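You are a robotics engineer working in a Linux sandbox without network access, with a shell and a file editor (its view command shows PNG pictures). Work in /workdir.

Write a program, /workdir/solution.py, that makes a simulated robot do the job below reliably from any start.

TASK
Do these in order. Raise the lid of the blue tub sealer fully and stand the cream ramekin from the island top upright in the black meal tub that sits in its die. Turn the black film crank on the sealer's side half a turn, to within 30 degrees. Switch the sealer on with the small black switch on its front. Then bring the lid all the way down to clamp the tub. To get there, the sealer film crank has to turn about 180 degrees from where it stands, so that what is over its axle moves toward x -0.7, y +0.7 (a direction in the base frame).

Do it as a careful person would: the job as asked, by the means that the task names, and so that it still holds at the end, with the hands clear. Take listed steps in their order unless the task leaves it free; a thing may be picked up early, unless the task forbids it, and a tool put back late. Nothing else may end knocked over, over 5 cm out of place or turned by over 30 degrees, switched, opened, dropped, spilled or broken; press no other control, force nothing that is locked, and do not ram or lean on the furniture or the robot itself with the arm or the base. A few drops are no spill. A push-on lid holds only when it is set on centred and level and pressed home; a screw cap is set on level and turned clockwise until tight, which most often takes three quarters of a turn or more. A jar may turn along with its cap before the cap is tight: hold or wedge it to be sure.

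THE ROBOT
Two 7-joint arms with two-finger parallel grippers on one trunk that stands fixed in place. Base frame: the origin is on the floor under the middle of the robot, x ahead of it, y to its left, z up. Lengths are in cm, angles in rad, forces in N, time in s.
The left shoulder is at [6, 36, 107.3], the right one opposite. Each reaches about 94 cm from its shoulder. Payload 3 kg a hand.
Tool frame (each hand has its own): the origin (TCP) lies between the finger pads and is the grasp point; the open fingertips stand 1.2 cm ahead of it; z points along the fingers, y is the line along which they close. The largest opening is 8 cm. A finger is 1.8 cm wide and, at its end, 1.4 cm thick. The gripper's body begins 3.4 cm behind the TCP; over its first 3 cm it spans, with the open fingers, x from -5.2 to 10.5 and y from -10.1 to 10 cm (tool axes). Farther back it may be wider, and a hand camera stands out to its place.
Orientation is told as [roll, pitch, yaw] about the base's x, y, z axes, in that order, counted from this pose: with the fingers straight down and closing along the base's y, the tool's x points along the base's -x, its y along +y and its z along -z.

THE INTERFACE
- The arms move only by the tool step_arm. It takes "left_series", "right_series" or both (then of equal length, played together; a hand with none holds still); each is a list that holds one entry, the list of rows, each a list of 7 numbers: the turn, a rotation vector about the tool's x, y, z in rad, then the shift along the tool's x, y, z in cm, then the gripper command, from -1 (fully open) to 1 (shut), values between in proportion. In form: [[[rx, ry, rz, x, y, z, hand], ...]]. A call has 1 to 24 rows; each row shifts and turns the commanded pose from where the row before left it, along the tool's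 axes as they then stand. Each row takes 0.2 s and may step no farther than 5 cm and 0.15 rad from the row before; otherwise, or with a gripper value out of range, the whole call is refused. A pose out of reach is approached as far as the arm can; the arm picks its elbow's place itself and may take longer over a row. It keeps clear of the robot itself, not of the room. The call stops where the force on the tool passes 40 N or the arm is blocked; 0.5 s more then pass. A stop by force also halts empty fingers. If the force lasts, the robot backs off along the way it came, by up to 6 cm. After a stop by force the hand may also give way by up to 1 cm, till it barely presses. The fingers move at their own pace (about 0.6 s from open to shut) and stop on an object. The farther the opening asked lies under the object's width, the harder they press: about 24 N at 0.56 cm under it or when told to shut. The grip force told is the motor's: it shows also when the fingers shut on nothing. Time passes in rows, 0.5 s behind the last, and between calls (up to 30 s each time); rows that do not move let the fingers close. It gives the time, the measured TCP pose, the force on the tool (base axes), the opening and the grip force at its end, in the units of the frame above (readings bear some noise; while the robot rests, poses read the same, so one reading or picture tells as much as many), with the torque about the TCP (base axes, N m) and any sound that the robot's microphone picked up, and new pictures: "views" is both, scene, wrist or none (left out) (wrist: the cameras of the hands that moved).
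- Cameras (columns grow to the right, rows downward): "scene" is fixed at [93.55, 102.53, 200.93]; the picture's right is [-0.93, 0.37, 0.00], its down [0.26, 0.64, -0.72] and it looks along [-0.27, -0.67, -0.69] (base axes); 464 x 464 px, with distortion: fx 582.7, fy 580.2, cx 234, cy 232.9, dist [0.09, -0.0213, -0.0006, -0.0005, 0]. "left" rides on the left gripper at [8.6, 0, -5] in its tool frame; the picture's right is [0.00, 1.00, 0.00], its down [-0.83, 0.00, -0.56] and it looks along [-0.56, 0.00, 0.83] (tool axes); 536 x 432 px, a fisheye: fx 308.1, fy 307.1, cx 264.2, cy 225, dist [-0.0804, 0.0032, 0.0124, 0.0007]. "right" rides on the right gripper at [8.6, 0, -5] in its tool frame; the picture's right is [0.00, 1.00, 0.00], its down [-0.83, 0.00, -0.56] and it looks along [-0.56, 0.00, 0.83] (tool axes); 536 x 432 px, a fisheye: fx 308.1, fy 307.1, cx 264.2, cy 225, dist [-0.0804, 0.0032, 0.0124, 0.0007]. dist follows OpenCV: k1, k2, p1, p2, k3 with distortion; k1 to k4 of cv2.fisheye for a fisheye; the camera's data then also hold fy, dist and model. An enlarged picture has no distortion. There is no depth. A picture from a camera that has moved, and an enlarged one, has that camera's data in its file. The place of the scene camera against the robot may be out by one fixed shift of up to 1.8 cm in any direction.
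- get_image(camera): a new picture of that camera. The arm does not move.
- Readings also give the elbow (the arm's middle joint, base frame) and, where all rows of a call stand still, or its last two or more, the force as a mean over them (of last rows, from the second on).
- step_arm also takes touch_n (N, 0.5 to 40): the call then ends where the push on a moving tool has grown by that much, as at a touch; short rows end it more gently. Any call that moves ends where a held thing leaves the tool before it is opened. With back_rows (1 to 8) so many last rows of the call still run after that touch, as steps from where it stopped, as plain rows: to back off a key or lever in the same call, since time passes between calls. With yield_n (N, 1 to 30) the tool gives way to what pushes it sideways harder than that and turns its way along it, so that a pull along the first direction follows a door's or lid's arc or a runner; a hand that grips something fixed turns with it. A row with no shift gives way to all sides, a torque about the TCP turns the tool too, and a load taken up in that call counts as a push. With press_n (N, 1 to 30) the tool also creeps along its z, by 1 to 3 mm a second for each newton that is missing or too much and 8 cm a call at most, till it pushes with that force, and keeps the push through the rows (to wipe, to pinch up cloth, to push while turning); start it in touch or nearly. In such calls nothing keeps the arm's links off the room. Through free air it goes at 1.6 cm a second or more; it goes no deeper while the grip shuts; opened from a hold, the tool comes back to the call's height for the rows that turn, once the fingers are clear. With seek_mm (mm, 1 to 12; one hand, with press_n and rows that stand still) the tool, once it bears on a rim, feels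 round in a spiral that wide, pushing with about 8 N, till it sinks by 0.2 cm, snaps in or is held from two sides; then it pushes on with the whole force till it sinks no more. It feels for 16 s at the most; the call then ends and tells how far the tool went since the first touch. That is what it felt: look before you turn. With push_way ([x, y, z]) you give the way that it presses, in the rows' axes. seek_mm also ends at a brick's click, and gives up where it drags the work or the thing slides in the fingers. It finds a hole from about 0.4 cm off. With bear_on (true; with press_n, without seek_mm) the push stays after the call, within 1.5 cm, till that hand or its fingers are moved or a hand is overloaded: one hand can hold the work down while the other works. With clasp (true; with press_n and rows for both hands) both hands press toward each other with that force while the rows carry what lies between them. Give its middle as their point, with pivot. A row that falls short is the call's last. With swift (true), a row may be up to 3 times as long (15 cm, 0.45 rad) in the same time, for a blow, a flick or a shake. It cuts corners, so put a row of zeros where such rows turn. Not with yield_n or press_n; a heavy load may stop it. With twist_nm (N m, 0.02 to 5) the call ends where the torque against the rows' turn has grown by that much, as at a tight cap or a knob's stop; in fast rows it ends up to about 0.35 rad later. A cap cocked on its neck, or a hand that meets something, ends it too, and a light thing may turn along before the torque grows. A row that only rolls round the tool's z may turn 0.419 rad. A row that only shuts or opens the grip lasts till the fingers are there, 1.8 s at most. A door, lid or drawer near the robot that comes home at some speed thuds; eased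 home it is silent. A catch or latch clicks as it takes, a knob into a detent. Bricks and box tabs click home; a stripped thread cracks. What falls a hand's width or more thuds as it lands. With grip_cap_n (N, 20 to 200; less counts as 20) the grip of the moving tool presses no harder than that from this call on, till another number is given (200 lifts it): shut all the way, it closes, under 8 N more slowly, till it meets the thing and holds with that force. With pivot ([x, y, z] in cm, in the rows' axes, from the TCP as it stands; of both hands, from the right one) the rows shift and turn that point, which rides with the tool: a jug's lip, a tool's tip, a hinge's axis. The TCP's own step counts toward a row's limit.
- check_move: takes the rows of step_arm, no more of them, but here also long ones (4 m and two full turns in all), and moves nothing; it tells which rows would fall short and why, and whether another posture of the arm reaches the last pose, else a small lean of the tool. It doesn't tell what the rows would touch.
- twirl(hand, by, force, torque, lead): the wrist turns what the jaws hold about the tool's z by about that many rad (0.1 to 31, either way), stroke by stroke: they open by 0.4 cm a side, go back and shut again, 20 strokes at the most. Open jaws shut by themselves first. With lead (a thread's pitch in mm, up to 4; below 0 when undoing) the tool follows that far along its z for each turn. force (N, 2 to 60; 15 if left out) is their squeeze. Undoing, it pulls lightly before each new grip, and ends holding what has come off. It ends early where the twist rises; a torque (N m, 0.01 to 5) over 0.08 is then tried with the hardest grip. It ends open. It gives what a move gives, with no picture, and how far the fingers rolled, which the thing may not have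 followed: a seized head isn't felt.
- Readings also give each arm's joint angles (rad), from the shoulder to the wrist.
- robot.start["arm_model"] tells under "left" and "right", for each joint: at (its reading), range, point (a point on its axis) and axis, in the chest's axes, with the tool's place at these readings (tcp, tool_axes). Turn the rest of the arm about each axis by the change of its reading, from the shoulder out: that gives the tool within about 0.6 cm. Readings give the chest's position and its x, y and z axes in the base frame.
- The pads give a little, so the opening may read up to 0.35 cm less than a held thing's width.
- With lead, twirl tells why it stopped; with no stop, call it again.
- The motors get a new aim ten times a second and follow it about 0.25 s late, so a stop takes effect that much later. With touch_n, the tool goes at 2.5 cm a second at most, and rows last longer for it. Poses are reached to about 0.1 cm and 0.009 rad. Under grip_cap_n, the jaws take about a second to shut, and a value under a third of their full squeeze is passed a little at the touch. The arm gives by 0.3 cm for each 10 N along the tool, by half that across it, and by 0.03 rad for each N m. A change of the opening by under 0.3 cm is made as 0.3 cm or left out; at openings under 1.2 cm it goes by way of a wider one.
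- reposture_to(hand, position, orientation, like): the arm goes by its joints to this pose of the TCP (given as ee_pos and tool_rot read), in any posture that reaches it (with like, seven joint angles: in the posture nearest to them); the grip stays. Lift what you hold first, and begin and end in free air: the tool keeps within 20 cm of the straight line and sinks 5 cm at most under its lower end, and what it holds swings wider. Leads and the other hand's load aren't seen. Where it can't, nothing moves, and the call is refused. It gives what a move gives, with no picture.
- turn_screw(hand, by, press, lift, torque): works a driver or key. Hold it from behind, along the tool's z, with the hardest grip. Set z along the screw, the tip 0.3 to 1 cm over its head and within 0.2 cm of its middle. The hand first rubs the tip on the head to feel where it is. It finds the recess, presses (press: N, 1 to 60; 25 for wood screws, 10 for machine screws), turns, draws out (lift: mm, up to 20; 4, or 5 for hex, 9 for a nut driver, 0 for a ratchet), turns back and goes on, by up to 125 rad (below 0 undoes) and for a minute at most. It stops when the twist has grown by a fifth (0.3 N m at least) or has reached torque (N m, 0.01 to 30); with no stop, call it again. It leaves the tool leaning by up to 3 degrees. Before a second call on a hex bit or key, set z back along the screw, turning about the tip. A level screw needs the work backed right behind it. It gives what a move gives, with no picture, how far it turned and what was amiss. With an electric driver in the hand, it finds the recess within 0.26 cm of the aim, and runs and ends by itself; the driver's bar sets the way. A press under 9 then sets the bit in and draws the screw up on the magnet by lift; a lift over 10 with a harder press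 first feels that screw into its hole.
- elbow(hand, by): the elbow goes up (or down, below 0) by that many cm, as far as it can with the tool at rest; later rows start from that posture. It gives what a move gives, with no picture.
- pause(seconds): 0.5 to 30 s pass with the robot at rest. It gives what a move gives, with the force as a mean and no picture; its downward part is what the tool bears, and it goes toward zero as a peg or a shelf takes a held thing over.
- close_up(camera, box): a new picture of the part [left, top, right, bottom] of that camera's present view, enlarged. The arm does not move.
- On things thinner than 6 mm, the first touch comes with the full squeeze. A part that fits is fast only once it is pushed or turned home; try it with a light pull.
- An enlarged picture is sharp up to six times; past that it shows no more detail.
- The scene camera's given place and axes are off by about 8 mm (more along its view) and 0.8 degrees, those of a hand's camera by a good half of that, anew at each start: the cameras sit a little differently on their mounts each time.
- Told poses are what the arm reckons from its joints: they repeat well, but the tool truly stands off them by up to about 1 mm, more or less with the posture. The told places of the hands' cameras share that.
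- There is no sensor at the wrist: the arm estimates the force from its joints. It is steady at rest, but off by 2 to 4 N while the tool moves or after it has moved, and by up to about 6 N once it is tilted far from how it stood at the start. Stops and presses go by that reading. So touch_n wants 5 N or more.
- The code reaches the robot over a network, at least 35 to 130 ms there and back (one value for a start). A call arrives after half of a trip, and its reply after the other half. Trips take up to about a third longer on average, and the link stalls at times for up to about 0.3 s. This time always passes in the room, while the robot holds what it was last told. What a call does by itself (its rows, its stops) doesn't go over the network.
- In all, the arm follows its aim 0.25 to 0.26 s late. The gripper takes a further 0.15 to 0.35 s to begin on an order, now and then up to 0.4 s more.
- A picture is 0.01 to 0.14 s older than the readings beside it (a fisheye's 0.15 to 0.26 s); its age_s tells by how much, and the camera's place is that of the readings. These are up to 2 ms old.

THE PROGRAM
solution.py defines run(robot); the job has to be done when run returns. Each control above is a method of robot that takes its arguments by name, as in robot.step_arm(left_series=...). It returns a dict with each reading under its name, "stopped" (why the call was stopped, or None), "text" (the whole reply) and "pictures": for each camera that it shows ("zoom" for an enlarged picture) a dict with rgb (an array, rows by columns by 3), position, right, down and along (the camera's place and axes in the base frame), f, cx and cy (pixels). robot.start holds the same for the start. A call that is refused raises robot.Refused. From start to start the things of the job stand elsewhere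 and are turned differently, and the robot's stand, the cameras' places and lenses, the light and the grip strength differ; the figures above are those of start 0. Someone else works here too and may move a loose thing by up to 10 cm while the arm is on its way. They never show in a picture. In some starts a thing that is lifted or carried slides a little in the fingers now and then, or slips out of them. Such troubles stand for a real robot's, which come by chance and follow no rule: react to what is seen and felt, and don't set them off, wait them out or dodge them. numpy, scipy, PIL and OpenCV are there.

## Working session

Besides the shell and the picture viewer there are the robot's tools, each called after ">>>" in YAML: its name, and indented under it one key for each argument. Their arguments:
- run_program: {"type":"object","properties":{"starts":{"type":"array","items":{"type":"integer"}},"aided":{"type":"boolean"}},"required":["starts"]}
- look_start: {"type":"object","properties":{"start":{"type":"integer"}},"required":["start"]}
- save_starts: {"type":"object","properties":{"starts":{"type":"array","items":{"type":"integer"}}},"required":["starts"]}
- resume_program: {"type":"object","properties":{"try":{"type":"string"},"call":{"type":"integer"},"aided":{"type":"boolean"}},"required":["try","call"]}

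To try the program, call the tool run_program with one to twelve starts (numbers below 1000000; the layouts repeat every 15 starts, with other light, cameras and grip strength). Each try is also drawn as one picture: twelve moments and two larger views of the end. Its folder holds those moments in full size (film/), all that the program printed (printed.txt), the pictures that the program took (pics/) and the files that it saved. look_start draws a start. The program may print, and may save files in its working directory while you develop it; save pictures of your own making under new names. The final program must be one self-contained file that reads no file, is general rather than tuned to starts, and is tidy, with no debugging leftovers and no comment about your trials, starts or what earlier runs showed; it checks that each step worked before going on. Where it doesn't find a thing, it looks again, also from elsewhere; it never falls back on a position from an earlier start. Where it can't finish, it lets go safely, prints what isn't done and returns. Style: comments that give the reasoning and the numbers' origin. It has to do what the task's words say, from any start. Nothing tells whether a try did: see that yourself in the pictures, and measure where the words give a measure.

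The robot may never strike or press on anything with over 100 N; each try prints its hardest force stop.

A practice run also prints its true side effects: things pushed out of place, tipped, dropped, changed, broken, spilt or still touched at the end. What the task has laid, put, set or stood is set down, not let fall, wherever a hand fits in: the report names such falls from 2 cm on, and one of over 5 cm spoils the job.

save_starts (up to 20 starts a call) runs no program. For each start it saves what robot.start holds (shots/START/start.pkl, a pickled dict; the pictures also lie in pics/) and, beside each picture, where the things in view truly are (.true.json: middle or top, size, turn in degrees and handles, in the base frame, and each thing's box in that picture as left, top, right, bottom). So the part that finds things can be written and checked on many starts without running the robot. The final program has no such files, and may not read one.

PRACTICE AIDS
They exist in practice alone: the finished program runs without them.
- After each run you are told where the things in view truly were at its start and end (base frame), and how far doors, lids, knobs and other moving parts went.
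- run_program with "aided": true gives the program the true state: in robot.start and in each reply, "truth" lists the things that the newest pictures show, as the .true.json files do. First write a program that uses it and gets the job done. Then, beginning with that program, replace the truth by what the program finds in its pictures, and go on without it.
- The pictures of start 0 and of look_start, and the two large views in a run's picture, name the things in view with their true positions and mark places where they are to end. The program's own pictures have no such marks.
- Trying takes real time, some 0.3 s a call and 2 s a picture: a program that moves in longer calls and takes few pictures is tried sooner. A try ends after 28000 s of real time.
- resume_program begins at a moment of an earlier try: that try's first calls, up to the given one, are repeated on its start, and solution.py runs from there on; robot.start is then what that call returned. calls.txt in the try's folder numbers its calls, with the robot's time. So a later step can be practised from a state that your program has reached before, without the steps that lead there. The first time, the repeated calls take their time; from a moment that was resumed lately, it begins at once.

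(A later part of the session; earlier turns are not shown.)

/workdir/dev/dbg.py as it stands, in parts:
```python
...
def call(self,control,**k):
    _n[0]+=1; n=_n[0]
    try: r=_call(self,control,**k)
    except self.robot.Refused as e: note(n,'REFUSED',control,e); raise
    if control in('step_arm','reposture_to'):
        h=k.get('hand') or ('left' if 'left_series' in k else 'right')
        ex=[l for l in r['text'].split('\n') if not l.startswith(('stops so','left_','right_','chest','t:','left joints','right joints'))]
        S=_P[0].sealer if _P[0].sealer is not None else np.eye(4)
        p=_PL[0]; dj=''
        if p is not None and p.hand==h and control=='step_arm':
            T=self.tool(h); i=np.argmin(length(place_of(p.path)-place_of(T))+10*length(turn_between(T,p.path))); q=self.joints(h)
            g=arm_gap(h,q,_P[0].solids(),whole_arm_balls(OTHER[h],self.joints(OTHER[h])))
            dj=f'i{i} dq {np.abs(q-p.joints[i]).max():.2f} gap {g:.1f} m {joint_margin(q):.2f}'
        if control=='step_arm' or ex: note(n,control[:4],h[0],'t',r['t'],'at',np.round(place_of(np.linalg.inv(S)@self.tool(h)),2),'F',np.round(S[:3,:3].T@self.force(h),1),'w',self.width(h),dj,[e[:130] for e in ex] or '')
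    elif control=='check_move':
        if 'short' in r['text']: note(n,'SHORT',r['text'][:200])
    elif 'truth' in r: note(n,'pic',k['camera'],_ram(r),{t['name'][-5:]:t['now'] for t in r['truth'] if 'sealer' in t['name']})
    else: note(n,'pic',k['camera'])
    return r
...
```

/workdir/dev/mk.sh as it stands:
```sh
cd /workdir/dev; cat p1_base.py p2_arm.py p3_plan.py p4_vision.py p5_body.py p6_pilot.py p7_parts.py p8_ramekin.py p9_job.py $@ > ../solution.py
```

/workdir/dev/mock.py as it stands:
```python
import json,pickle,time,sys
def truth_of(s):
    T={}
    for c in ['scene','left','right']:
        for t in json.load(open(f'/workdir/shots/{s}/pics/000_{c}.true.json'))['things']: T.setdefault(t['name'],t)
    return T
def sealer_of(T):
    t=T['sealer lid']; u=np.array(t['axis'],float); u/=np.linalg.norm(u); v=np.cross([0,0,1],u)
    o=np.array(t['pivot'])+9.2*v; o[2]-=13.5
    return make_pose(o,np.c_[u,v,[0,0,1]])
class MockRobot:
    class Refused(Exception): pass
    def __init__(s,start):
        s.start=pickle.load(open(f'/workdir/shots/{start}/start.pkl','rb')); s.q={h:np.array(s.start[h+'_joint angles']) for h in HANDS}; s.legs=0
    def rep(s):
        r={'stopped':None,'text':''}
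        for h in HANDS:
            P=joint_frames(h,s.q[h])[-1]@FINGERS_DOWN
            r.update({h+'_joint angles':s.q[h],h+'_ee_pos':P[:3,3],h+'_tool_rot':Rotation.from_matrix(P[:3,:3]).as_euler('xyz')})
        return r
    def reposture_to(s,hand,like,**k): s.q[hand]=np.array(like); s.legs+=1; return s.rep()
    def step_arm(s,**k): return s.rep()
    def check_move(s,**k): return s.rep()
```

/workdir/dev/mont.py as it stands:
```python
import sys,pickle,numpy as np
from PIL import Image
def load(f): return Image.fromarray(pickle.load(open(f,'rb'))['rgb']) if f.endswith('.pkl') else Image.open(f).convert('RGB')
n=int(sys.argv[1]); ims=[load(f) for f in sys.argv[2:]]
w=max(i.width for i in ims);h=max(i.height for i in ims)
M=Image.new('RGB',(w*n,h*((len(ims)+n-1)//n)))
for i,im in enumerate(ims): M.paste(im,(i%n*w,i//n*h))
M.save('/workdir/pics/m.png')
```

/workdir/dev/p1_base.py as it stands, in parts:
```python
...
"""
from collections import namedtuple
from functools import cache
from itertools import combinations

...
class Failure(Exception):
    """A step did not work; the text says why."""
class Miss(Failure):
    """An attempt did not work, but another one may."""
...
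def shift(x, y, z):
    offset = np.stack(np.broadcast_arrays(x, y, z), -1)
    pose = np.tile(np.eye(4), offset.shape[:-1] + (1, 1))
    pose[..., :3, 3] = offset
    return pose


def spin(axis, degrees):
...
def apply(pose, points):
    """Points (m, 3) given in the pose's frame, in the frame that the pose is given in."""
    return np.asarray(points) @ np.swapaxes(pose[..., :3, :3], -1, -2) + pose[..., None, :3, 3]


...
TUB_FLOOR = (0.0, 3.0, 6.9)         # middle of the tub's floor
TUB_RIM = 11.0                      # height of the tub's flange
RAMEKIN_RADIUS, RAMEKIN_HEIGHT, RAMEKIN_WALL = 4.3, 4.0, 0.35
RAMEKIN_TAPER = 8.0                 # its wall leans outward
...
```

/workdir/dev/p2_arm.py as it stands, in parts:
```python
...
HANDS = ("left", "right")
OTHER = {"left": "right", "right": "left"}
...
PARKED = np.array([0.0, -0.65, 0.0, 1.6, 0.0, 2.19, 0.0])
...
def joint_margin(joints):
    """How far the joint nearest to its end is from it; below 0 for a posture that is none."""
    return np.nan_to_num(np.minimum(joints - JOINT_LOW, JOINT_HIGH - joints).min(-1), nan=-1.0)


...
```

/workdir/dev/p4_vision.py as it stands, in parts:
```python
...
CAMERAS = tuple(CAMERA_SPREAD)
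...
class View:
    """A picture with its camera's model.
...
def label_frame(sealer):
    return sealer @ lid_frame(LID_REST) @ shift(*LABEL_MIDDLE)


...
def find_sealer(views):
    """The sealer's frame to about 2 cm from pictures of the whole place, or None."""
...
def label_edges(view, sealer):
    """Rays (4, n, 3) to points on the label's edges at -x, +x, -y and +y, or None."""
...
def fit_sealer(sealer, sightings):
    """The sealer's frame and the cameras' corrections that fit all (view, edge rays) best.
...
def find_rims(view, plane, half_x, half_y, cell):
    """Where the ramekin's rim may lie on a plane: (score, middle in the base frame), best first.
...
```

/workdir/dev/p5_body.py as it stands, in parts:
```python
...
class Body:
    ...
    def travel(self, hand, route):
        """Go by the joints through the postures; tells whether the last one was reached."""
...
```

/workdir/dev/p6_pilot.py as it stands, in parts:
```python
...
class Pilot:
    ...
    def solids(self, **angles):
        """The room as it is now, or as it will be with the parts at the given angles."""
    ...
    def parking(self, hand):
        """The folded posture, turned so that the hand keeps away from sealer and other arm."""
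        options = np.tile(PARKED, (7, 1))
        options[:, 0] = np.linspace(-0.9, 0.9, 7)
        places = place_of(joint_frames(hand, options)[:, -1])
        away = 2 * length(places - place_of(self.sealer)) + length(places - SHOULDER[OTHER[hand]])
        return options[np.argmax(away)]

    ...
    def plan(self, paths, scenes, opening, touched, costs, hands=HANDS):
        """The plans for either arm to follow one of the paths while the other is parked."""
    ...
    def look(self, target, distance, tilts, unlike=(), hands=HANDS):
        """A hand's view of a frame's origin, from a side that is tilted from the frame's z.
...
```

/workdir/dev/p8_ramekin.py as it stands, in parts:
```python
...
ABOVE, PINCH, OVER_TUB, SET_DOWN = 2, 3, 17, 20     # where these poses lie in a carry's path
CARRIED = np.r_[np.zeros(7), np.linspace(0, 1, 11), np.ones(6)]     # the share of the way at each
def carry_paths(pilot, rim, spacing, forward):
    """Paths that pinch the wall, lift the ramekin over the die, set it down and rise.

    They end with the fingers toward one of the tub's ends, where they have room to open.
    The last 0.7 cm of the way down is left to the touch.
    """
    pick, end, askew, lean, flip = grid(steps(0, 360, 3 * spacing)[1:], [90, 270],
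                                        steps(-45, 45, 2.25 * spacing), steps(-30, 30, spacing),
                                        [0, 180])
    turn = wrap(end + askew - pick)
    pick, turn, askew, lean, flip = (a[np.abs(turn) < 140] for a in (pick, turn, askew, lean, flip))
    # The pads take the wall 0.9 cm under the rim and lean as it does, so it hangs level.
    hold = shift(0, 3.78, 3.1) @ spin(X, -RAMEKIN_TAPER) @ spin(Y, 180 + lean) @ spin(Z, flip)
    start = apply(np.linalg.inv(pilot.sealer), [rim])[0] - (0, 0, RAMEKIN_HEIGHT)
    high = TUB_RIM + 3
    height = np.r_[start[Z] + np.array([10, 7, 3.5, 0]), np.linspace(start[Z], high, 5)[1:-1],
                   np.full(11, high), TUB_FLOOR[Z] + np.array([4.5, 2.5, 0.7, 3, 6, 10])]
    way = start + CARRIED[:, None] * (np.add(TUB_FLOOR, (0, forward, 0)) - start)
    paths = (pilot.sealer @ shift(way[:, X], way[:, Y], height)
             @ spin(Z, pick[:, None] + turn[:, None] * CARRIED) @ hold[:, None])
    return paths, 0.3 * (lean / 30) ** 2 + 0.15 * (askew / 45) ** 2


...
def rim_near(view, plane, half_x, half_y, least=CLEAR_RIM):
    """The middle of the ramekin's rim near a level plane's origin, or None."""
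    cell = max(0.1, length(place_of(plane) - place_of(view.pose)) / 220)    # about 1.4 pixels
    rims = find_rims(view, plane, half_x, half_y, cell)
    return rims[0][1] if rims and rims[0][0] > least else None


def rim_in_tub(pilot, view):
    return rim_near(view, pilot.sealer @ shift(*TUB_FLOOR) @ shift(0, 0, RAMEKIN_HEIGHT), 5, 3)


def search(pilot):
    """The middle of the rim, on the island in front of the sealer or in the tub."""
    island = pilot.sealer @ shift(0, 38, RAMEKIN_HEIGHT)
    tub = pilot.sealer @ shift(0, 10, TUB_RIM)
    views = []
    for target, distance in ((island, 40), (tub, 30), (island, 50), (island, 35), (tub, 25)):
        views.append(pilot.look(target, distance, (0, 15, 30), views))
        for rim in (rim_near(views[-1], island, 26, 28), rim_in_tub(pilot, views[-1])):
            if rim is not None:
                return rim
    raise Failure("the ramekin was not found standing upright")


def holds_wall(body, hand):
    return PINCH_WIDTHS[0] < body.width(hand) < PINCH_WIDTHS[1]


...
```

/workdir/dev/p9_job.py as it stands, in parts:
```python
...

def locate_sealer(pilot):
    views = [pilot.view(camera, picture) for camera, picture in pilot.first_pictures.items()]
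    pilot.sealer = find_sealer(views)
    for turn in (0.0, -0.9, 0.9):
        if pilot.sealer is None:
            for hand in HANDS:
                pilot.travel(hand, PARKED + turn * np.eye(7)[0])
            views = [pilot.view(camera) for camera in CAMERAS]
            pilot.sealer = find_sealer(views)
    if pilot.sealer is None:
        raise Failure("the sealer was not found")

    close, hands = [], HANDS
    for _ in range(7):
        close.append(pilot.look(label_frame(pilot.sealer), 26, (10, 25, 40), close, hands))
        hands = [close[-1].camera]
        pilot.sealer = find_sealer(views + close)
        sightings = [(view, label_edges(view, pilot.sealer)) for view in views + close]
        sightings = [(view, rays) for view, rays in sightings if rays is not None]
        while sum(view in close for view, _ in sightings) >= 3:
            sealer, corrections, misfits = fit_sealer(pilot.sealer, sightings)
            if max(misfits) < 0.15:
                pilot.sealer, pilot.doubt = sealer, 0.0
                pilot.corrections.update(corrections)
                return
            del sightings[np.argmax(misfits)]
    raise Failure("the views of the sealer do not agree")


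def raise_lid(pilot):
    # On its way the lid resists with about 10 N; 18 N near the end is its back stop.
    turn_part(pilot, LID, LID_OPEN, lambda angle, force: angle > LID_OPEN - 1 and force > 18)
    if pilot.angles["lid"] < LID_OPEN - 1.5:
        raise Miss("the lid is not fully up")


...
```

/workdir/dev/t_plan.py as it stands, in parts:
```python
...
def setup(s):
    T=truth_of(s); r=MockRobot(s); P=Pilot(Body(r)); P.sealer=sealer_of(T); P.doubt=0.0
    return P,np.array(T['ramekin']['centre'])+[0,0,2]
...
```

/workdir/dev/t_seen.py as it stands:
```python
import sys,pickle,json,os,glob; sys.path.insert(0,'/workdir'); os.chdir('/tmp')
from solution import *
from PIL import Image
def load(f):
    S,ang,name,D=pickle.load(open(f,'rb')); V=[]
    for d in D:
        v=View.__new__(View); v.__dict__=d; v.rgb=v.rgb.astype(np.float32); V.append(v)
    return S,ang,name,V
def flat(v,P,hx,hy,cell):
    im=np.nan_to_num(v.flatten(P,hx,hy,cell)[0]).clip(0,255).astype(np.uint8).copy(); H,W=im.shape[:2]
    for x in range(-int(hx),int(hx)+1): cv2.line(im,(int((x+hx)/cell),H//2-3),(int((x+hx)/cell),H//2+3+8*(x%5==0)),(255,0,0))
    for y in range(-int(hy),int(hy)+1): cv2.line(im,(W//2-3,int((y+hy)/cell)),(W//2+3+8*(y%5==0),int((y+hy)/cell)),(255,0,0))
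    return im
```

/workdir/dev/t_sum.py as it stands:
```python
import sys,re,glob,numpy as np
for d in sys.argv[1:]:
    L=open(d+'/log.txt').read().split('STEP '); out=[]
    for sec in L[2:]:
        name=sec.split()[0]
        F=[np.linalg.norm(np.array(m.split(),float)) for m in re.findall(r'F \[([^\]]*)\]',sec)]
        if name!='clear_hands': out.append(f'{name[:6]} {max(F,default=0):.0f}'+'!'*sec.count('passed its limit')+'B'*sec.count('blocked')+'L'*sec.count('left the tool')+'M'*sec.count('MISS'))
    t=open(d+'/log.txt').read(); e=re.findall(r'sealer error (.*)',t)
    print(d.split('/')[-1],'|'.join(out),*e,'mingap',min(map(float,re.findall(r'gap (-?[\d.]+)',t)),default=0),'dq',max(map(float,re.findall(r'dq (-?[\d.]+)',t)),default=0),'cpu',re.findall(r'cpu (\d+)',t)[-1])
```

```bash
cd /workdir; sed -i "s/elif 'truth' in r: note(n,'pic',k\['camera'\]/elif 'truth' in r: note(n,'pic',k.get('camera')/; s/else: note(n,'pic',k\['camera'\])/else: note(n,'pic',k.get('camera'))/" dev/dbg.py; sed -n '/STEP load_ram/,$p' runs/019_start46/log.txt | cut -c1-150 | head -40; ls runs/019_start46/pics | grep png | tail -8; grep -h -B3 "STEP load" runs/019*/log.txt | grep pic | cut -d'{' -f2 | cut -c1-14 | tr '\n' ' '; python3 dev/t_sum.py runs/019* | cut -c1-30
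```

```text
STEP load_ramekin cpu 6
66 step l t 89.5 at [2.000e-02 4.435e+01 3.635e+01] F [ 0.3 -0.3  0. ] w 7.98  
BEGIN left score 2.91 best 2.91 choice 6 len 1 {'lid': (85.0), 'crank': 0.0, 'switch': 0.0}
67 pic left [(([-11.5,  31.3,   2.1]), 0)] {'r lid': 85.0, 'crank': -0.0, 'witch': -0.0}
rims 26 [(0.88, ([-11.9,  30.9,   4. ])), (0.36, ([-23. ,  22.9,   4. ]))]
rims 5 []
74 step l t 101.2 at [-15.14  32.81  13.1 ] F [ 0.3 -1.5  0.5] w 2.59  
BEGIN left score 2.49 best 2.49 choice 133 len 24 {'lid': (85.0), 'crank': 0.0, 'switch': 0.0}
75 pic left [(([-11.5,  31.3,   2.1]), 0)] {'r lid': 85.0, 'crank': -0.0, 'witch': -0.0}
rims 12 [(0.55, ([-11.2,  30.6,   4. ])), (0.27, ([-23.,  36.,   4.]))]
MISS the ramekin is not where it was seen
78 step l t 104.9 at [-6.21 36.33 36.37] F [-0.6 -1.   0.4] w 7.98  
BEGIN left score 2.93 best 2.93 choice 113 len 1 {'lid': (85.0), 'crank': 0.0, 'switch': 0.0}
79 pic left [(([-11.5,  31.3,   2.1]), 0)] {'r lid': 85.0, 'crank': -0.0, 'witch': -0.0}
rims 26 [(0.87, ([-11.5,  30.9,   4. ])), (0.34, ([10.3, 33.9,  4. ]))]
rims 5 [(0.35, ([-3.4,  5.7, 10.9])), (0.27, ([ 4.4,  5.5, 10.9]))]
82 step l t 109.3 at [-14.81  32.85  13.09] F [ 0.3 -0.7  0.7] w 2.59  
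BEGIN left score 2.7 best 2.7 choice 133 len 24 {'lid': (85.0), 'crank': 0.0, 'switch': 0.0}
83 pic left [(([-11.5,  31.3,   2.1]), 0)] {'r lid': 85.0, 'crank': -0.0, 'witch': -0.0}
rims 12 [(0.54, ([-11.4,  30.7,   4. ])), (0.25, ([-22.8,  36. ,   4. ]))]
MISS the ramekin is not where it was seen
86 step l t 113.0 at [-6.16 36.39 36.35] F [-0.4 -1.   0.5] w 8.01  
BEGIN left score 2.94 best 2.94 choice 263 len 1 {'lid': (85.0), 'crank': 0.0, 'switch': 0.0}
87 pic left [(([-11.5,  31.3,   2.1]), 0)] {'r lid': 85.0, 'crank': -0.0, 'witch': -0.0}
rims 26 [(0.89, ([-11.3,  30.9,   4. ])), (0.34, ([10.3, 34. ,  4. ]))]
rims 5 [(0.35, ([-3.4,  5.7, 10.9])), (0.27, ([ 4.4,  5.3, 10.9]))]
90 step l t 117.2 at [-14.62  32.83  13.09] F [ 0.  -1.6  1.5] w 2.55  
BEGIN left score 2.7 best 2.7 choice 133 len 24 {'lid': (85.0), 'crank': 0.0, 'switch': 0.0}
91 pic left [(([-11.5,  31.3,   2.1]), 0)] {'r lid': 85.0, 'crank': -0.0, 'witch': -0.0}
rims 12 [(0.55, ([-11. ,  30.7,   4. ])), (0.25, ([-5.5, 39.9,  4. ]))]
92 step l t 120.8 at [-14.28  32.58   6.64] F [ 0.8 -1.1 -0.5] w 2.55 i2 dq 0.04 gap 11.2 m 0.60 
93 pic left [(([-11.5,  31.3,   2.1]), 0)] {'r lid': 85.0, 'crank': -0.0, 'witch': -0.0}
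rims 0.8 [(0.28, ([-10.9,  31.1,   4. ]))]
94 step l t 122.5 at [-14.32  32.64  13.1 ] F [ 0.2 -0.3  0.2] w 2.55 i0 dq 0.04 gap 17.6 m 0.65 
95 pic left [(([-11.5,  31.3,   2.1]), 0)] {'r lid': 85.0, 'crank': -0.0, 'witch': -0.0}
rims 12 [(0.58, ([-11.1,  30.7,   4. ])), (0.26, ([-22.4,  35.8,   4. ]))]
BEGIN left score 2.63 best 2.76 choice 844 len 24 {'lid': (85.0), 'crank': 0.0, 'switch': 0.0}
98 pic left [(([-11.5,  31.3,   2.1]), 0)] {'r lid': 85.0, 'crank': -0.0, 'witch': -0.0}
rims 12 [(0.64, ([-11.4,  31. ,   4. ])), (0.23, ([-19.9,  20.8,   4. ]))]
99 step l t 128.9 at [-8.12 29.1   6.54] F [ 0.4 -0.8  0.9] w 2.55 i2 dq 0.02 gap 10.6 m 1.10 
095_left.png
100_left.png
104_left.png
109_left.png
111_left.png
114_left.png
117_left.png
119_left.png
'r lid': 85.0, 'r lid': 85.0, 'r lid': 85.0, 'r lid': 85.0, 'r lid': 85.0, 'r lid': 85.0, 'r lid': 85.0, 'r lid': 85.0, 'r lid': 85.0, 'r lid': 85.0, 'r lid': 85.0, 'r lid': 85.0, 'r lid': 85.0, 'r lid': 85.0, 'r lid': 85.0, 'r lid': 85.0, 019_start46 raise_ 23|load_r 2
019_start47 raise_ 24|load_r 4
019_start48 raise_ 22|load_r 1
019_start50 raise_ 21|load_r 3
019_start53 raise_ 29|load_r 2
019_start55 raise_ 22|load_r 4
019_start57 raise_ 19|load_r 3
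019_start58 raise_ 22|load_r 2
```

```bash
cd /workdir; P=runs/019_start46/pics; python3 dev/mont.py 3 $P/095_left.png $P/100_left.png $P/109_left.png $P/111_left.png $P/117_left.png $P/119_left.png; sed -n '/STEP raise/,/STEP load/p' runs/019_start46/log.txt | grep -E "BEGIN|SEEN|MISS"; grep -c . runs/019_start46/calls.txt; grep -h "^rims 12" runs/01[4-9]*/log.txt | grep -o "^rims 12 \[(0\.[0-9]*" | cut -d'(' -f2 | sort | tr '\n' ' '; echo; grep -h "^rims 0.8" runs/01[4-9]*/log.txt | cut -c12-15 | sort | tr '\n' ' '; echo;  grep -h "^rims 12" runs/01[4-9]*/log.txt | grep -o ")), (0\.[0-9]*" | cut -c6- | sort | tail -8 | tr '\n' ' '
```

```text
BEGIN left score 2.64 best 2.64 choice 91 len 11 {'lid': 3.0, 'crank': 0.0, 'switch': 0.0}
SEEN lid ((42.0), (40.0), (48.0)) felt 43.0 2
BEGIN left score 2.49 best 2.49 choice 51 len 11 {'lid': (43.0), 'crank': 0.0, 'switch': 0.0}
SEEN lid ((84.0), (82.0), (85.0)) felt 85.0 2
105
0.37 0.54 0.55 0.55 0.58 0.64 0.71 0.74 0.74 0.75 0.75 0.75 0.77 0.77 0.77 0.77 0.78 0.78 0.78 0.78 0.79 0.8 0.8 0.81 0.82 0.83 0.83 0.83 0.83 0.83 0.84 0.84 0.84 0.84 0.84 0.84 0.85 0.85 0.85 0.85 0.85 0.85 0.85 0.86 0.86 0.86 0.87 0.87 0.88 0.88 0.88 0.88 0.89 
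    0.28 0.41 0.43 0.46 0.53 0.55 0.56 0.57 0.57 0.58 0.59 0.59 0.6, 0.6, 0.61 0.61 0.61 0.62 0.63 0.63 0.64 0.64 0.64 0.65 0.65 0.66 0.66 0.66 0.66 0.66 0.66 0.67 0.67 0.68 0.68 0.69 0.7, 0.71 0.71 0.71 0.71 0.77 
0.39 0.4 0.4 0.4 0.42 0.43 0.44 0.45 
```

View /workdir/pics/m.png

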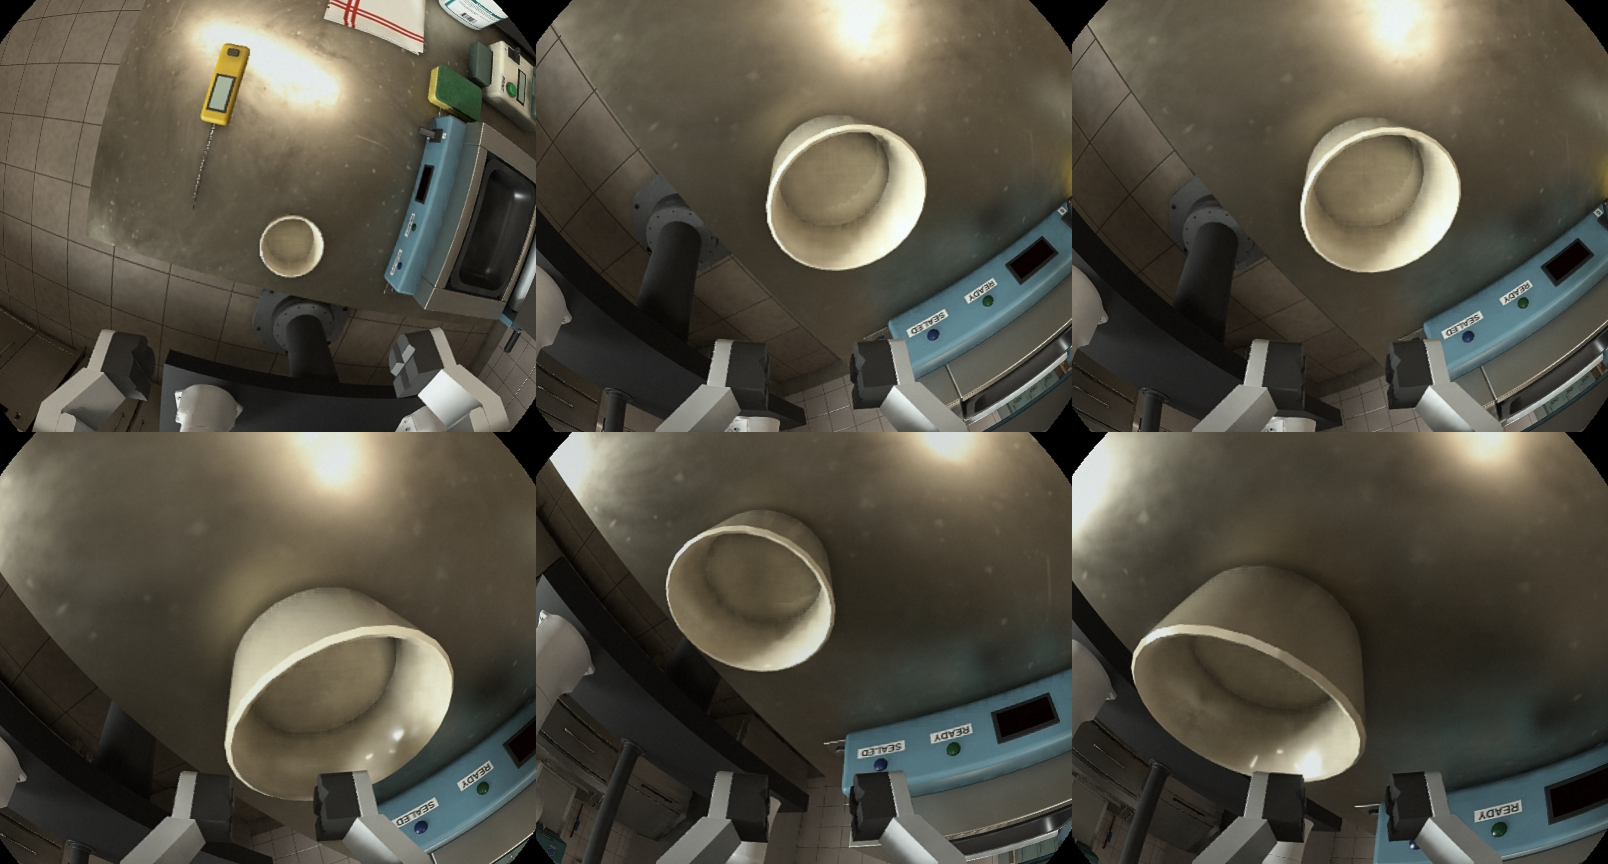

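```bash
cd /workdir; sh dev/mk.sh; cat > dev/t_rim.py <<'E'
exec(open('/workdir/dev/t_seen.py').read())
def pic(f):
    d=json.load(open(f+'.json')); d['rgb']=np.array(Image.open(f+'.png').convert('RGB')); return d
d='/workdir/runs/019_start46'; S,C,G=pickle.load(open(d+'/sealer.pkl','rb'))
print({c:np.round(C[c][:3,3],2) for c in C}, [f[-14:] for f in sorted(glob.glob(d+'/pics/0[0-2]*png'))])
for n in ('095','100','109','111','117','119'):
    v=View('left',pic(f'{d}/pics/{n}_left'),C['left'],G['left']); o=[]
    for dz in np.arange(-1.2,1.3,.3):
        r=find_rims(v,S@shift(-11.5,31,4+dz),3,3,0.1); o.append(f'{r[0][0]:.2f}' if r else '-')
    print(n,*o)
E
python3 dev/t_rim.py; grep "sealer error" runs/019_start46/log.txt
```

```text
{'scene': array([ 0.93,  0.62, -0.02]), 'left': array([-0.14, -0.05,  0.65]), 'right': array([ 0.47, -0.37,  0.2 ])} ['s/000_left.png', '/000_right.png', '/000_scene.png', '/007_right.png', '/016_right.png', '/020_right.png']
095 0.75 0.75 0.77 0.79 0.81 0.83 0.84 0.85 0.85
100 0.54 0.51 0.49 0.49 0.54 0.67 0.80 0.86 0.84
109 0.57 0.53 0.50 0.50 0.55 0.67 0.79 0.85 0.83
111 0.43 0.36 0.34 0.33 0.31 0.30 0.45 0.65 0.52
117 0.55 0.57 0.58 0.62 0.64 0.77 0.85 0.85 0.74
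119 0.38 0.39 0.37 0.36 0.45 0.51 0.68 0.55 0.29
sealer error [ 0.11 -0.04 -0.1  -0.15]
```

```bash
cd /workdir; python3 - <<'E'
p='dev/p9_job.py'; s=open(p).read()
a=s.index('def locate_sealer('); b=s.index('def raise_lid(')
s=s[:a]+'''def survey(pilot, views, hands):
    """Look closely at the label with one of the hands till three of its views fit the others.

    That settles the sealer's frame and the mount of that hand's camera; gives those views.
    """
    close = []
    for _ in range(7):
        close.append(pilot.look(label_frame(pilot.sealer), 26, (10, 25, 40), close, hands))
        hands = [close[-1].camera]
        if pilot.doubt:
            pilot.sealer = find_sealer(views + close)
        sightings = [(view, label_edges(view, pilot.sealer)) for view in views + close]
        sightings = [(view, rays) for view, rays in sightings if rays is not None]
        while sum(view in close for view, _ in sightings) >= 3:
            sealer, corrections, misfits = fit_sealer(pilot.sealer, sightings)
            if max(misfits) < 0.15:     # half as much again as the arm's own error
                pilot.sealer, pilot.doubt = sealer, 0.0
                pilot.corrections.update(corrections)
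                return close
            del sightings[np.argmax(misfits)]
    raise Miss("the views of the sealer do not agree")


def locate_sealer(pilot):
    views = [pilot.view(camera, picture) for camera, picture in pilot.first_pictures.items()]
    pilot.sealer = find_sealer(views)
    for turn in (0.0, -0.9, 0.9):
        if pilot.sealer is None:
            for hand in HANDS:
                pilot.travel(hand, PARKED + turn * np.eye(7)[0])
            views = [pilot.view(camera) for camera in CAMERAS]
            pilot.sealer = find_sealer(views)
    if pilot.sealer is None:
        raise Failure("the sealer was not found")
    close = survey(pilot, views, HANDS)
    with suppress(Miss):        # an arm that cannot look at the label cannot load the tub either
        survey(pilot, views + close, [OTHER[close[0].camera]])


'''+s[b:]
open(p,'w').write(s)
p='dev/p1_base.py'; s=open(p).read()
s=s.replace("from collections import namedtuple\n","from collections import namedtuple\nfrom contextlib import suppress\n")
open(p,'w').write(s)
p='dev/p8_ramekin.py'; s=open(p).read()
a=s.index('    # The pads take the wall 0.9'); b=s.index('    paths = (pilot.sealer')
s=s[:a]+'''    # The pads take the wall 1.3 cm under the rim and lean as it does, so it hangs level.
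    hold = shift(0, 3.73, 2.7) @ spin(X, -RAMEKIN_TAPER) @ spin(Y, 180 + lean) @ spin(Z, flip)
    start = apply(np.linalg.inv(pilot.sealer), [rim])[0] - (0, 0, RAMEKIN_HEIGHT)
    way = start + CARRIED[:, None] * (np.add(TUB_FLOOR, (0, forward, 0)) - start)
    # It is china, so it stays low, just clear of the flat things, till the sealer is near.
    over = np.interp(way[7:OVER_TUB + 1, Y], (17, 25), (TUB_RIM + 3, 4.5))
    height = np.r_[start[Z] + np.array([10.5, 7, 4, 0]), np.linspace(start[Z], over[0], 5)[1:-1],
                   over, TUB_FLOOR[Z] + np.array([4.5, 2.5, 0.7, 3, 6, 10.5])]
'''+s[b:]
a=s.index('def search('); b=s.index('def holds_wall(')
s=s[:a]+'''def search(pilot):
    """The middle of the rim: on the island before the sealer or, after a slip, in or on the tub."""
    island = pilot.sealer @ shift(0, 38, RAMEKIN_HEIGHT)
    tub = pilot.sealer @ shift(0, 10, TUB_RIM + RAMEKIN_HEIGHT)
    views = []
    for target, distance in ((island, 40), (tub, 30), (island, 50), (island, 35), (tub, 25)):
        view = pilot.look(target, distance, (0, 15, 30), views)
        for rim in (rim_near(view, island, 26, 28), rim_in_tub(pilot, view),
                    rim_near(view, tub, 13, 10)):
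            if rim is not None:
                return rim
        views.append(view)
    raise Failure("the ramekin was not found standing upright")


'''+s[b:]
open(p,'w').write(s)
E
sh dev/mk.sh; cat dev/t_mv.py
```

```text
from t_plan import *
rng=np.random.default_rng(0)
for s in sys.argv[1:]:
    P,rim=setup(s); P.angles['lid']=85.3; r0=apply(np.linalg.inv(P.sealer),[rim])[0]; out=[]
    for h in HANDS: P.body.robot.q[h]=P.parking(h)
    P.body.call('step_arm')
    for a in range(0,360,45):
        r=r0+10*np.array([np.cos(np.radians(a)),np.sin(np.radians(a)),0]); r[0]=max(r[0],-17); r[1]=max(r[1],19.6)
        pl=plan_carry(P,apply(P.sealer,[r])[0]); out.append(f'{pl[0].hand[0]}{pl[0].score:.2f}' if pl else f'NONE{np.round(r[:2])}')
    print('L',s,np.round(r0[:2]),*out,flush=True)
```

```bash
cd /workdir; sed -i 's/^    for a in range(0,360,45):/    for a in (None,*range(0,360,45)):/; s/r=r0+10\*np.array(\[np.cos(np.radians(a)),np.sin(np.radians(a)),0\]);/r=r0+(0 if a is None else 10*np.array([np.cos(np.radians(a)),np.sin(np.radians(a)),0]));/' dev/t_mv.py; cd dev; (timeout 560 python3 t_mv.py 0 1 3 4 5 7 > /tmp/o1 2>&1 & timeout 560 python3 t_mv.py 8 9 12 13 14 > /tmp/o2 2>&1; wait); cat /tmp/o1 /tmp/o2
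```

```text
L 0 [-6. 19.] l2.63 l2.67 l2.68 l2.61 l2.62 l2.63 l2.64 l2.63 l2.66
L 1 [-11.  31.] l2.60 l2.69 l2.67 l2.63 l2.62 l2.62 l2.64 l2.61 l2.68
L 3 [-9. 36.] r2.69 r2.62 r2.60 r2.64 r2.64 r2.67 r2.67 r2.69 r2.68
L 4 [-15.  26.] r2.57 r2.64 r2.65 r2.63 r2.62 r2.55 r2.32 r2.48 r2.61
L 5 [-9. 36.] l2.63 l2.67 l2.63 l2.54 l2.30 l2.51 l2.60 l2.65 l2.67
L 7 [-0. 29.] l2.68 l2.71 l2.69 l2.64 l2.63 l2.64 l2.65 l2.70 l2.71
L 8 [-5. 29.] l2.63 l2.68 l2.67 l2.64 l2.60 l2.59 l2.59 l2.60 l2.67
L 9 [-15.  53.] l2.24 l2.56 l2.41 l2.06 l1.79 l2.02 l2.38 l2.44 l2.59
L 12 [ 5. 34.] r2.54 l0.53 l0.48 l0.48 r2.55 r2.63 r2.68 r2.61 r2.13
L 13 [-16.  29.] l1.76 l1.47 NONE[-8. 36.] l1.67 l1.62 l1.75 l1.83 l1.81 l1.38
L 14 [-6. 23.] l2.63 l2.67 l2.63 l2.58 l2.58 l2.60 l2.61 l2.61 l2.65
```

```bash
cd /workdir/dev; cat > t_mv2.py <<'E'
from t_plan import *
for s,pts in (('13',[(-15.6,28.7),(-5.6,28.7),(-8.5,35.8),(-15.6,38.7),(-8.5,21.6)]),('12',[(15.2,34.5),(12.3,41.6),(5.2,44.5),(12.3,27.4)])):
    P,rim=setup(s); P.angles['lid']=85.3
    for h in HANDS: P.body.robot.q[h]=P.parking(h)
    P.body.call('step_arm'); solids=P.solids(); del solids['ramekin']
    for pt in pts:
        rim=apply(P.sealer,[(*pt,4)])[0]; paths,costs=carry_paths(P,rim,5,0.5); T=("flat things", "die", "tub flange"); o=[]
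        for name,sl in (('pick',slice(0,8)),('put',slice(16,None)),('all',slice(None))):
            if name=='put' and pt!=pts[0]: continue
            for h in HANDS:
                pl=P.plan(paths[:,sl],[solids]*paths[0,sl].shape[0],2.6,T,costs,[h]); o.append(f'{name} {h[0]} '+(f'{pl[0].score:.2f} m{joint_margin(pl[0].joints).min():.2f}' if pl else '-'))
        print(s,pt,np.round(rim[:2]),' | '.join(o),flush=True)
E
python3 t_mv2.py
```

```text
13 (-15.6, 28.7) [74. -0.] pick l 2.79 m0.68 | pick r - | put l 1.85 m0.37 | put r 1.29 m0.25 | all l 1.76 m0.37 | all r -
13 (-5.6, 28.7) [ 74. -10.] pick l 2.76 m0.41 | pick r - | all l 1.49 m0.36 | all r -
13 (-8.5, 35.8) [81. -8.] pick l 2.51 m0.30 | pick r - | all l - | all r -
13 (-15.6, 38.7) [84. -0.] pick l 2.66 m0.36 | pick r - | all l 1.61 m0.41 | all r -
13 (-8.5, 21.6) [67. -8.] pick l 2.78 m0.67 | pick r 1.40 m0.37 | all l 1.49 m0.31 | all r -
12 (15.2, 34.5) [86.  9.] pick l 2.75 m0.36 | pick r - | put l 1.69 m0.23 | put r 2.75 m0.36 | all l 0.55 m0.13 | all r -
12 (12.3, 41.6) [83. 17.] pick l 2.78 m0.56 | pick r - | all l 0.42 m0.11 | all r -
12 (5.2, 44.5) [76. 19.] pick l 2.81 m0.97 | pick r 1.01 m0.20 | all l 0.45 m0.13 | all r -
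12 (12.3, 27.4) [83.  2.] pick l 2.75 m0.34 | pick r 2.50 m0.34 | all l 0.33 m0.10 | all r 2.10 m0.34
```

```bash
cd /workdir/dev; cat mock.py; cat > t_st.py <<'E'
from t_plan import *
for s in range(15):
    T=truth_of(str(s)); S=sealer_of(T); I=np.linalg.inv(S); print(s,'yaw',round(np.degrees(np.arctan2(S[1,0],S[0,0]))),'base in S',np.round(I[:2,3],1),'ram',np.round(apply(I,[T['ramekin']['centre']])[0,:2],1))
E
python3 t_st.py
```

```text
import json,pickle,time,sys
def truth_of(s):
    T={}
    for c in ['scene','left','right']:
        for t in json.load(open(f'/workdir/shots/{s}/pics/000_{c}.true.json'))['things']: T.setdefault(t['name'],t)
    return T
def sealer_of(T):
    t=T['sealer lid']; u=np.array(t['axis'],float); u/=np.linalg.norm(u); v=np.cross([0,0,1],u)
    o=np.array(t['pivot'])+9.2*v; o[2]-=13.5
    return make_pose(o,np.c_[u,v,[0,0,1]])
class MockRobot:
    class Refused(Exception): pass
    def __init__(s,start):
        s.start=pickle.load(open(f'/workdir/shots/{start}/start.pkl','rb')); s.q={h:np.array(s.start[h+'_joint angles']) for h in HANDS}; s.legs=0
    def rep(s):
        r={'stopped':None,'text':''}
        for h in HANDS:
            P=joint_frames(h,s.q[h])[-1]@FINGERS_DOWN
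            r.update({h+'_joint angles':s.q[h],h+'_ee_pos':P[:3,3],h+'_tool_rot':Rotation.from_matrix(P[:3,:3]).as_euler('xyz')})
        return r
    def reposture_to(s,hand,like,**k): s.q[hand]=np.array(like); s.legs+=1; return s.rep()
    def step_arm(s,**k): return s.rep()
    def check_move(s,**k): return s.rep()
0 yaw 45 base in S [-76.  45.] ram [-5.6 19.3]
1 yaw 0 base in S [-71.   0.] ram [-11.3  31.3]
2 yaw 0 base in S [-71.   0.] ram [-8.5 29.4]
3 yaw 0 base in S [-71.  30.] ram [-9.3 35.9]
4 yaw -45 base in S [-71.  30.] ram [-15.1  26.1]
5 yaw 45 base in S [-71.  30.] ram [-8.7 35.7]
6 yaw 45 base in S [-71.  30.] ram [-14.8  30.3]
7 yaw 45 base in S [-76.  25.] ram [-0.2 29.3]
8 yaw 0 base in S [-71. -20.] ram [-5.4 28.8]
9 yaw 45 base in S [-71.  40.] ram [-15.   53.2]
10 yaw 45 base in S [-71.  25.] ram [-4.2 32.9]
11 yaw 0 base in S [-71.   0.] ram [-6.7 34.4]
12 yaw 0 base in S [-71.  25.] ram [ 5.2 34. ]
13 yaw -90 base in S [-16. -45.] ram [-15.5  29. ]
14 yaw 45 base in S [-71.   50.1] ram [-5.6 22.8]
```

```bash
cd /workdir && ls -la dev | head -80 && wc -l dev/p*.py solution.py && cat dev/mk.sh && ls runs | tail -30
```

```text
total 352
drwxr-xr-x 2 agent agent  4096 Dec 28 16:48 .
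drwxr-xr-x 7 agent agent  4096 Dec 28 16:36 ..
-rw-r--r-- 1 agent agent 20698 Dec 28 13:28 core.py
-rw-r--r-- 1 agent agent  3639 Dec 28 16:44 dbg.py
-rw-r--r-- 1 agent agent  1047 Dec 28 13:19 e1.py
-rw-r--r-- 1 agent agent  2241 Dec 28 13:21 e2.py
-rw-r--r-- 1 agent agent   721 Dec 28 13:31 e3.py
-rw-r--r-- 1 agent agent  2633 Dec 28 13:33 e4.py
-rw-r--r-- 1 agent agent  1187 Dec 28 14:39 e5.py
-rw-r--r-- 1 agent agent   528 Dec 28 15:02 e6.py
-rw-r--r-- 1 agent agent  2101 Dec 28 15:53 e7.py
-rw-r--r-- 1 agent agent   814 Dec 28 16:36 e8.py
-rw-r--r-- 1 agent agent  2477 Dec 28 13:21 kin.py
-rw-r--r-- 1 agent agent  1232 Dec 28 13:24 meas.py
-rw-r--r-- 1 agent agent   145 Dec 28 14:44 mk.sh
-rw-r--r-- 1 agent agent  1101 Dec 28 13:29 mock.py
-rw-r--r-- 1 agent agent   423 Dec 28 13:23 mont.py
-rw-r--r-- 1 agent agent  1462 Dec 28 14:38 o1.txt
-rw-r--r-- 1 agent agent  1687 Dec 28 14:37 o2.txt
-rw-r--r-- 1 agent agent  8070 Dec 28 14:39 old_job.py
-rw-r--r-- 1 agent agent  6065 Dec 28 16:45 p1_base.py
-rw-r--r-- 1 agent agent  7767 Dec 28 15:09 p2_arm.py
-rw-r--r-- 1 agent agent  8532 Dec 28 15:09 p3_plan.py
-rw-r--r-- 1 agent agent 12095 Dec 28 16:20 p4_vision.py
-rw-r--r-- 1 agent agent  5469 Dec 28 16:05 p5_body.py
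-rw-r--r-- 1 agent agent  8070 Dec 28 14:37 p6_job.py
-rw-r--r-- 1 agent agent  5261 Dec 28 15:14 p6_pilot.py
-rw-r--r-- 1 agent agent 10919 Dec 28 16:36 p7_parts.py
-rw-r--r-- 1 agent agent  6794 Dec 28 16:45 p8_ramekin.py
-rw-r--r-- 1 agent agent  4382 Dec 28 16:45 p9_job.py
-rw-r--r-- 1 agent agent   985 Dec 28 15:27 t_13.py
-rw-r--r-- 1 agent agent   851 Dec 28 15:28 t_13b.py
-rw-r--r-- 1 agent agent  1940 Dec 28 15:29 t_13c.py
-rw-r--r-- 1 agent agent  1915 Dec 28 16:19 t_ang.py
-rw-r--r-- 1 agent agent   954 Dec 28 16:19 t_ang2.py
-rw-r--r-- 1 agent agent   591 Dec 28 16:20 t_ang3.py
-rw-r--r-- 1 agent agent  1269 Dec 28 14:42 t_cal.py
-rw-r--r-- 1 agent agent  1038 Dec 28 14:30 t_col.py
-rw-r--r-- 1 agent agent   623 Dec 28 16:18 t_cr.py
-rw-r--r-- 1 agent agent   804 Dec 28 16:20 t_cr2.py
-rw-r--r-- 1 agent agent   916 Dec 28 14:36 t_dbg.py
-rw-r--r-- 1 agent agent   669 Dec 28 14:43 t_fit.py
-rw-r--r-- 1 agent agent   453 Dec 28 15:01 t_j.py
-rw-r--r-- 1 agent agent   603 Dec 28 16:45 t_mv.py
-rw-r--r-- 1 agent agent   894 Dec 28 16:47 t_mv2.py
-rw-r--r-- 1 agent agent   923 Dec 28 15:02 t_ov.py
-rw-r--r-- 1 agent agent   748 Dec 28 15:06 t_ov2.py
-rw-r--r-- 1 agent agent  1326 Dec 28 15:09 t_ov3.py
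-rw-r--r-- 1 agent agent  1338 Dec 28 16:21 t_plan.py
-rw-r--r-- 1 agent agent   517 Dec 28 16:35 t_ram.py
-rw-r--r-- 1 agent agent   606 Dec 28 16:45 t_rim.py
-rw-r--r-- 1 agent agent   690 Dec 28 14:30 t_see.py
-rw-r--r-- 1 agent agent   710 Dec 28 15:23 t_seen.py
-rw-r--r-- 1 agent agent   251 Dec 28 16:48 t_st.py
-rw-r--r-- 1 agent agent   730 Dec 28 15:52 t_sum.py
-rw-r--r-- 1 agent agent   897 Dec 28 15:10 t_sv.py
-rw-r--r-- 1 agent agent   852 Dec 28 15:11 t_sv2.py
-rw-r--r-- 1 agent agent 36481 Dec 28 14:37 tt.py
-rw-r--r-- 1 agent agent  5749 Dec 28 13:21 xk.py
-rw-r--r-- 1 agent agent  3272 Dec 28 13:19 xlib.py
   159 dev/p1_base.py
   140 dev/p2_arm.py
   161 dev/p3_plan.py
   236 dev/p4_vision.py
   119 dev/p5_body.py
   159 dev/p6_job.py
   102 dev/p6_pilot.py
   227 dev/p7_parts.py
   137 dev/p8_ramekin.py
   115 dev/p9_job.py
  1396 solution.py
  2951 total
cd /workdir/dev; cat p1_base.py p2_arm.py p3_plan.py p4_vision.py p5_body.py p6_pilot.py p7_parts.py p8_ramekin.py p9_job.py $@ > ../solution.py
015_start9
016_start12
017_start15
017_start16
017_start17
017_start19
017_start22
017_start26
017_start27
017_start28
018_start18
018_start30
018_start33
018_start34
018_start35
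018_start36
018_start38
018_start39
018_start40
018_start42
018_start43
018_start44
019_start46
019_start47
019_start48
019_start50
019_start53
019_start55
019_start57
019_start58
```

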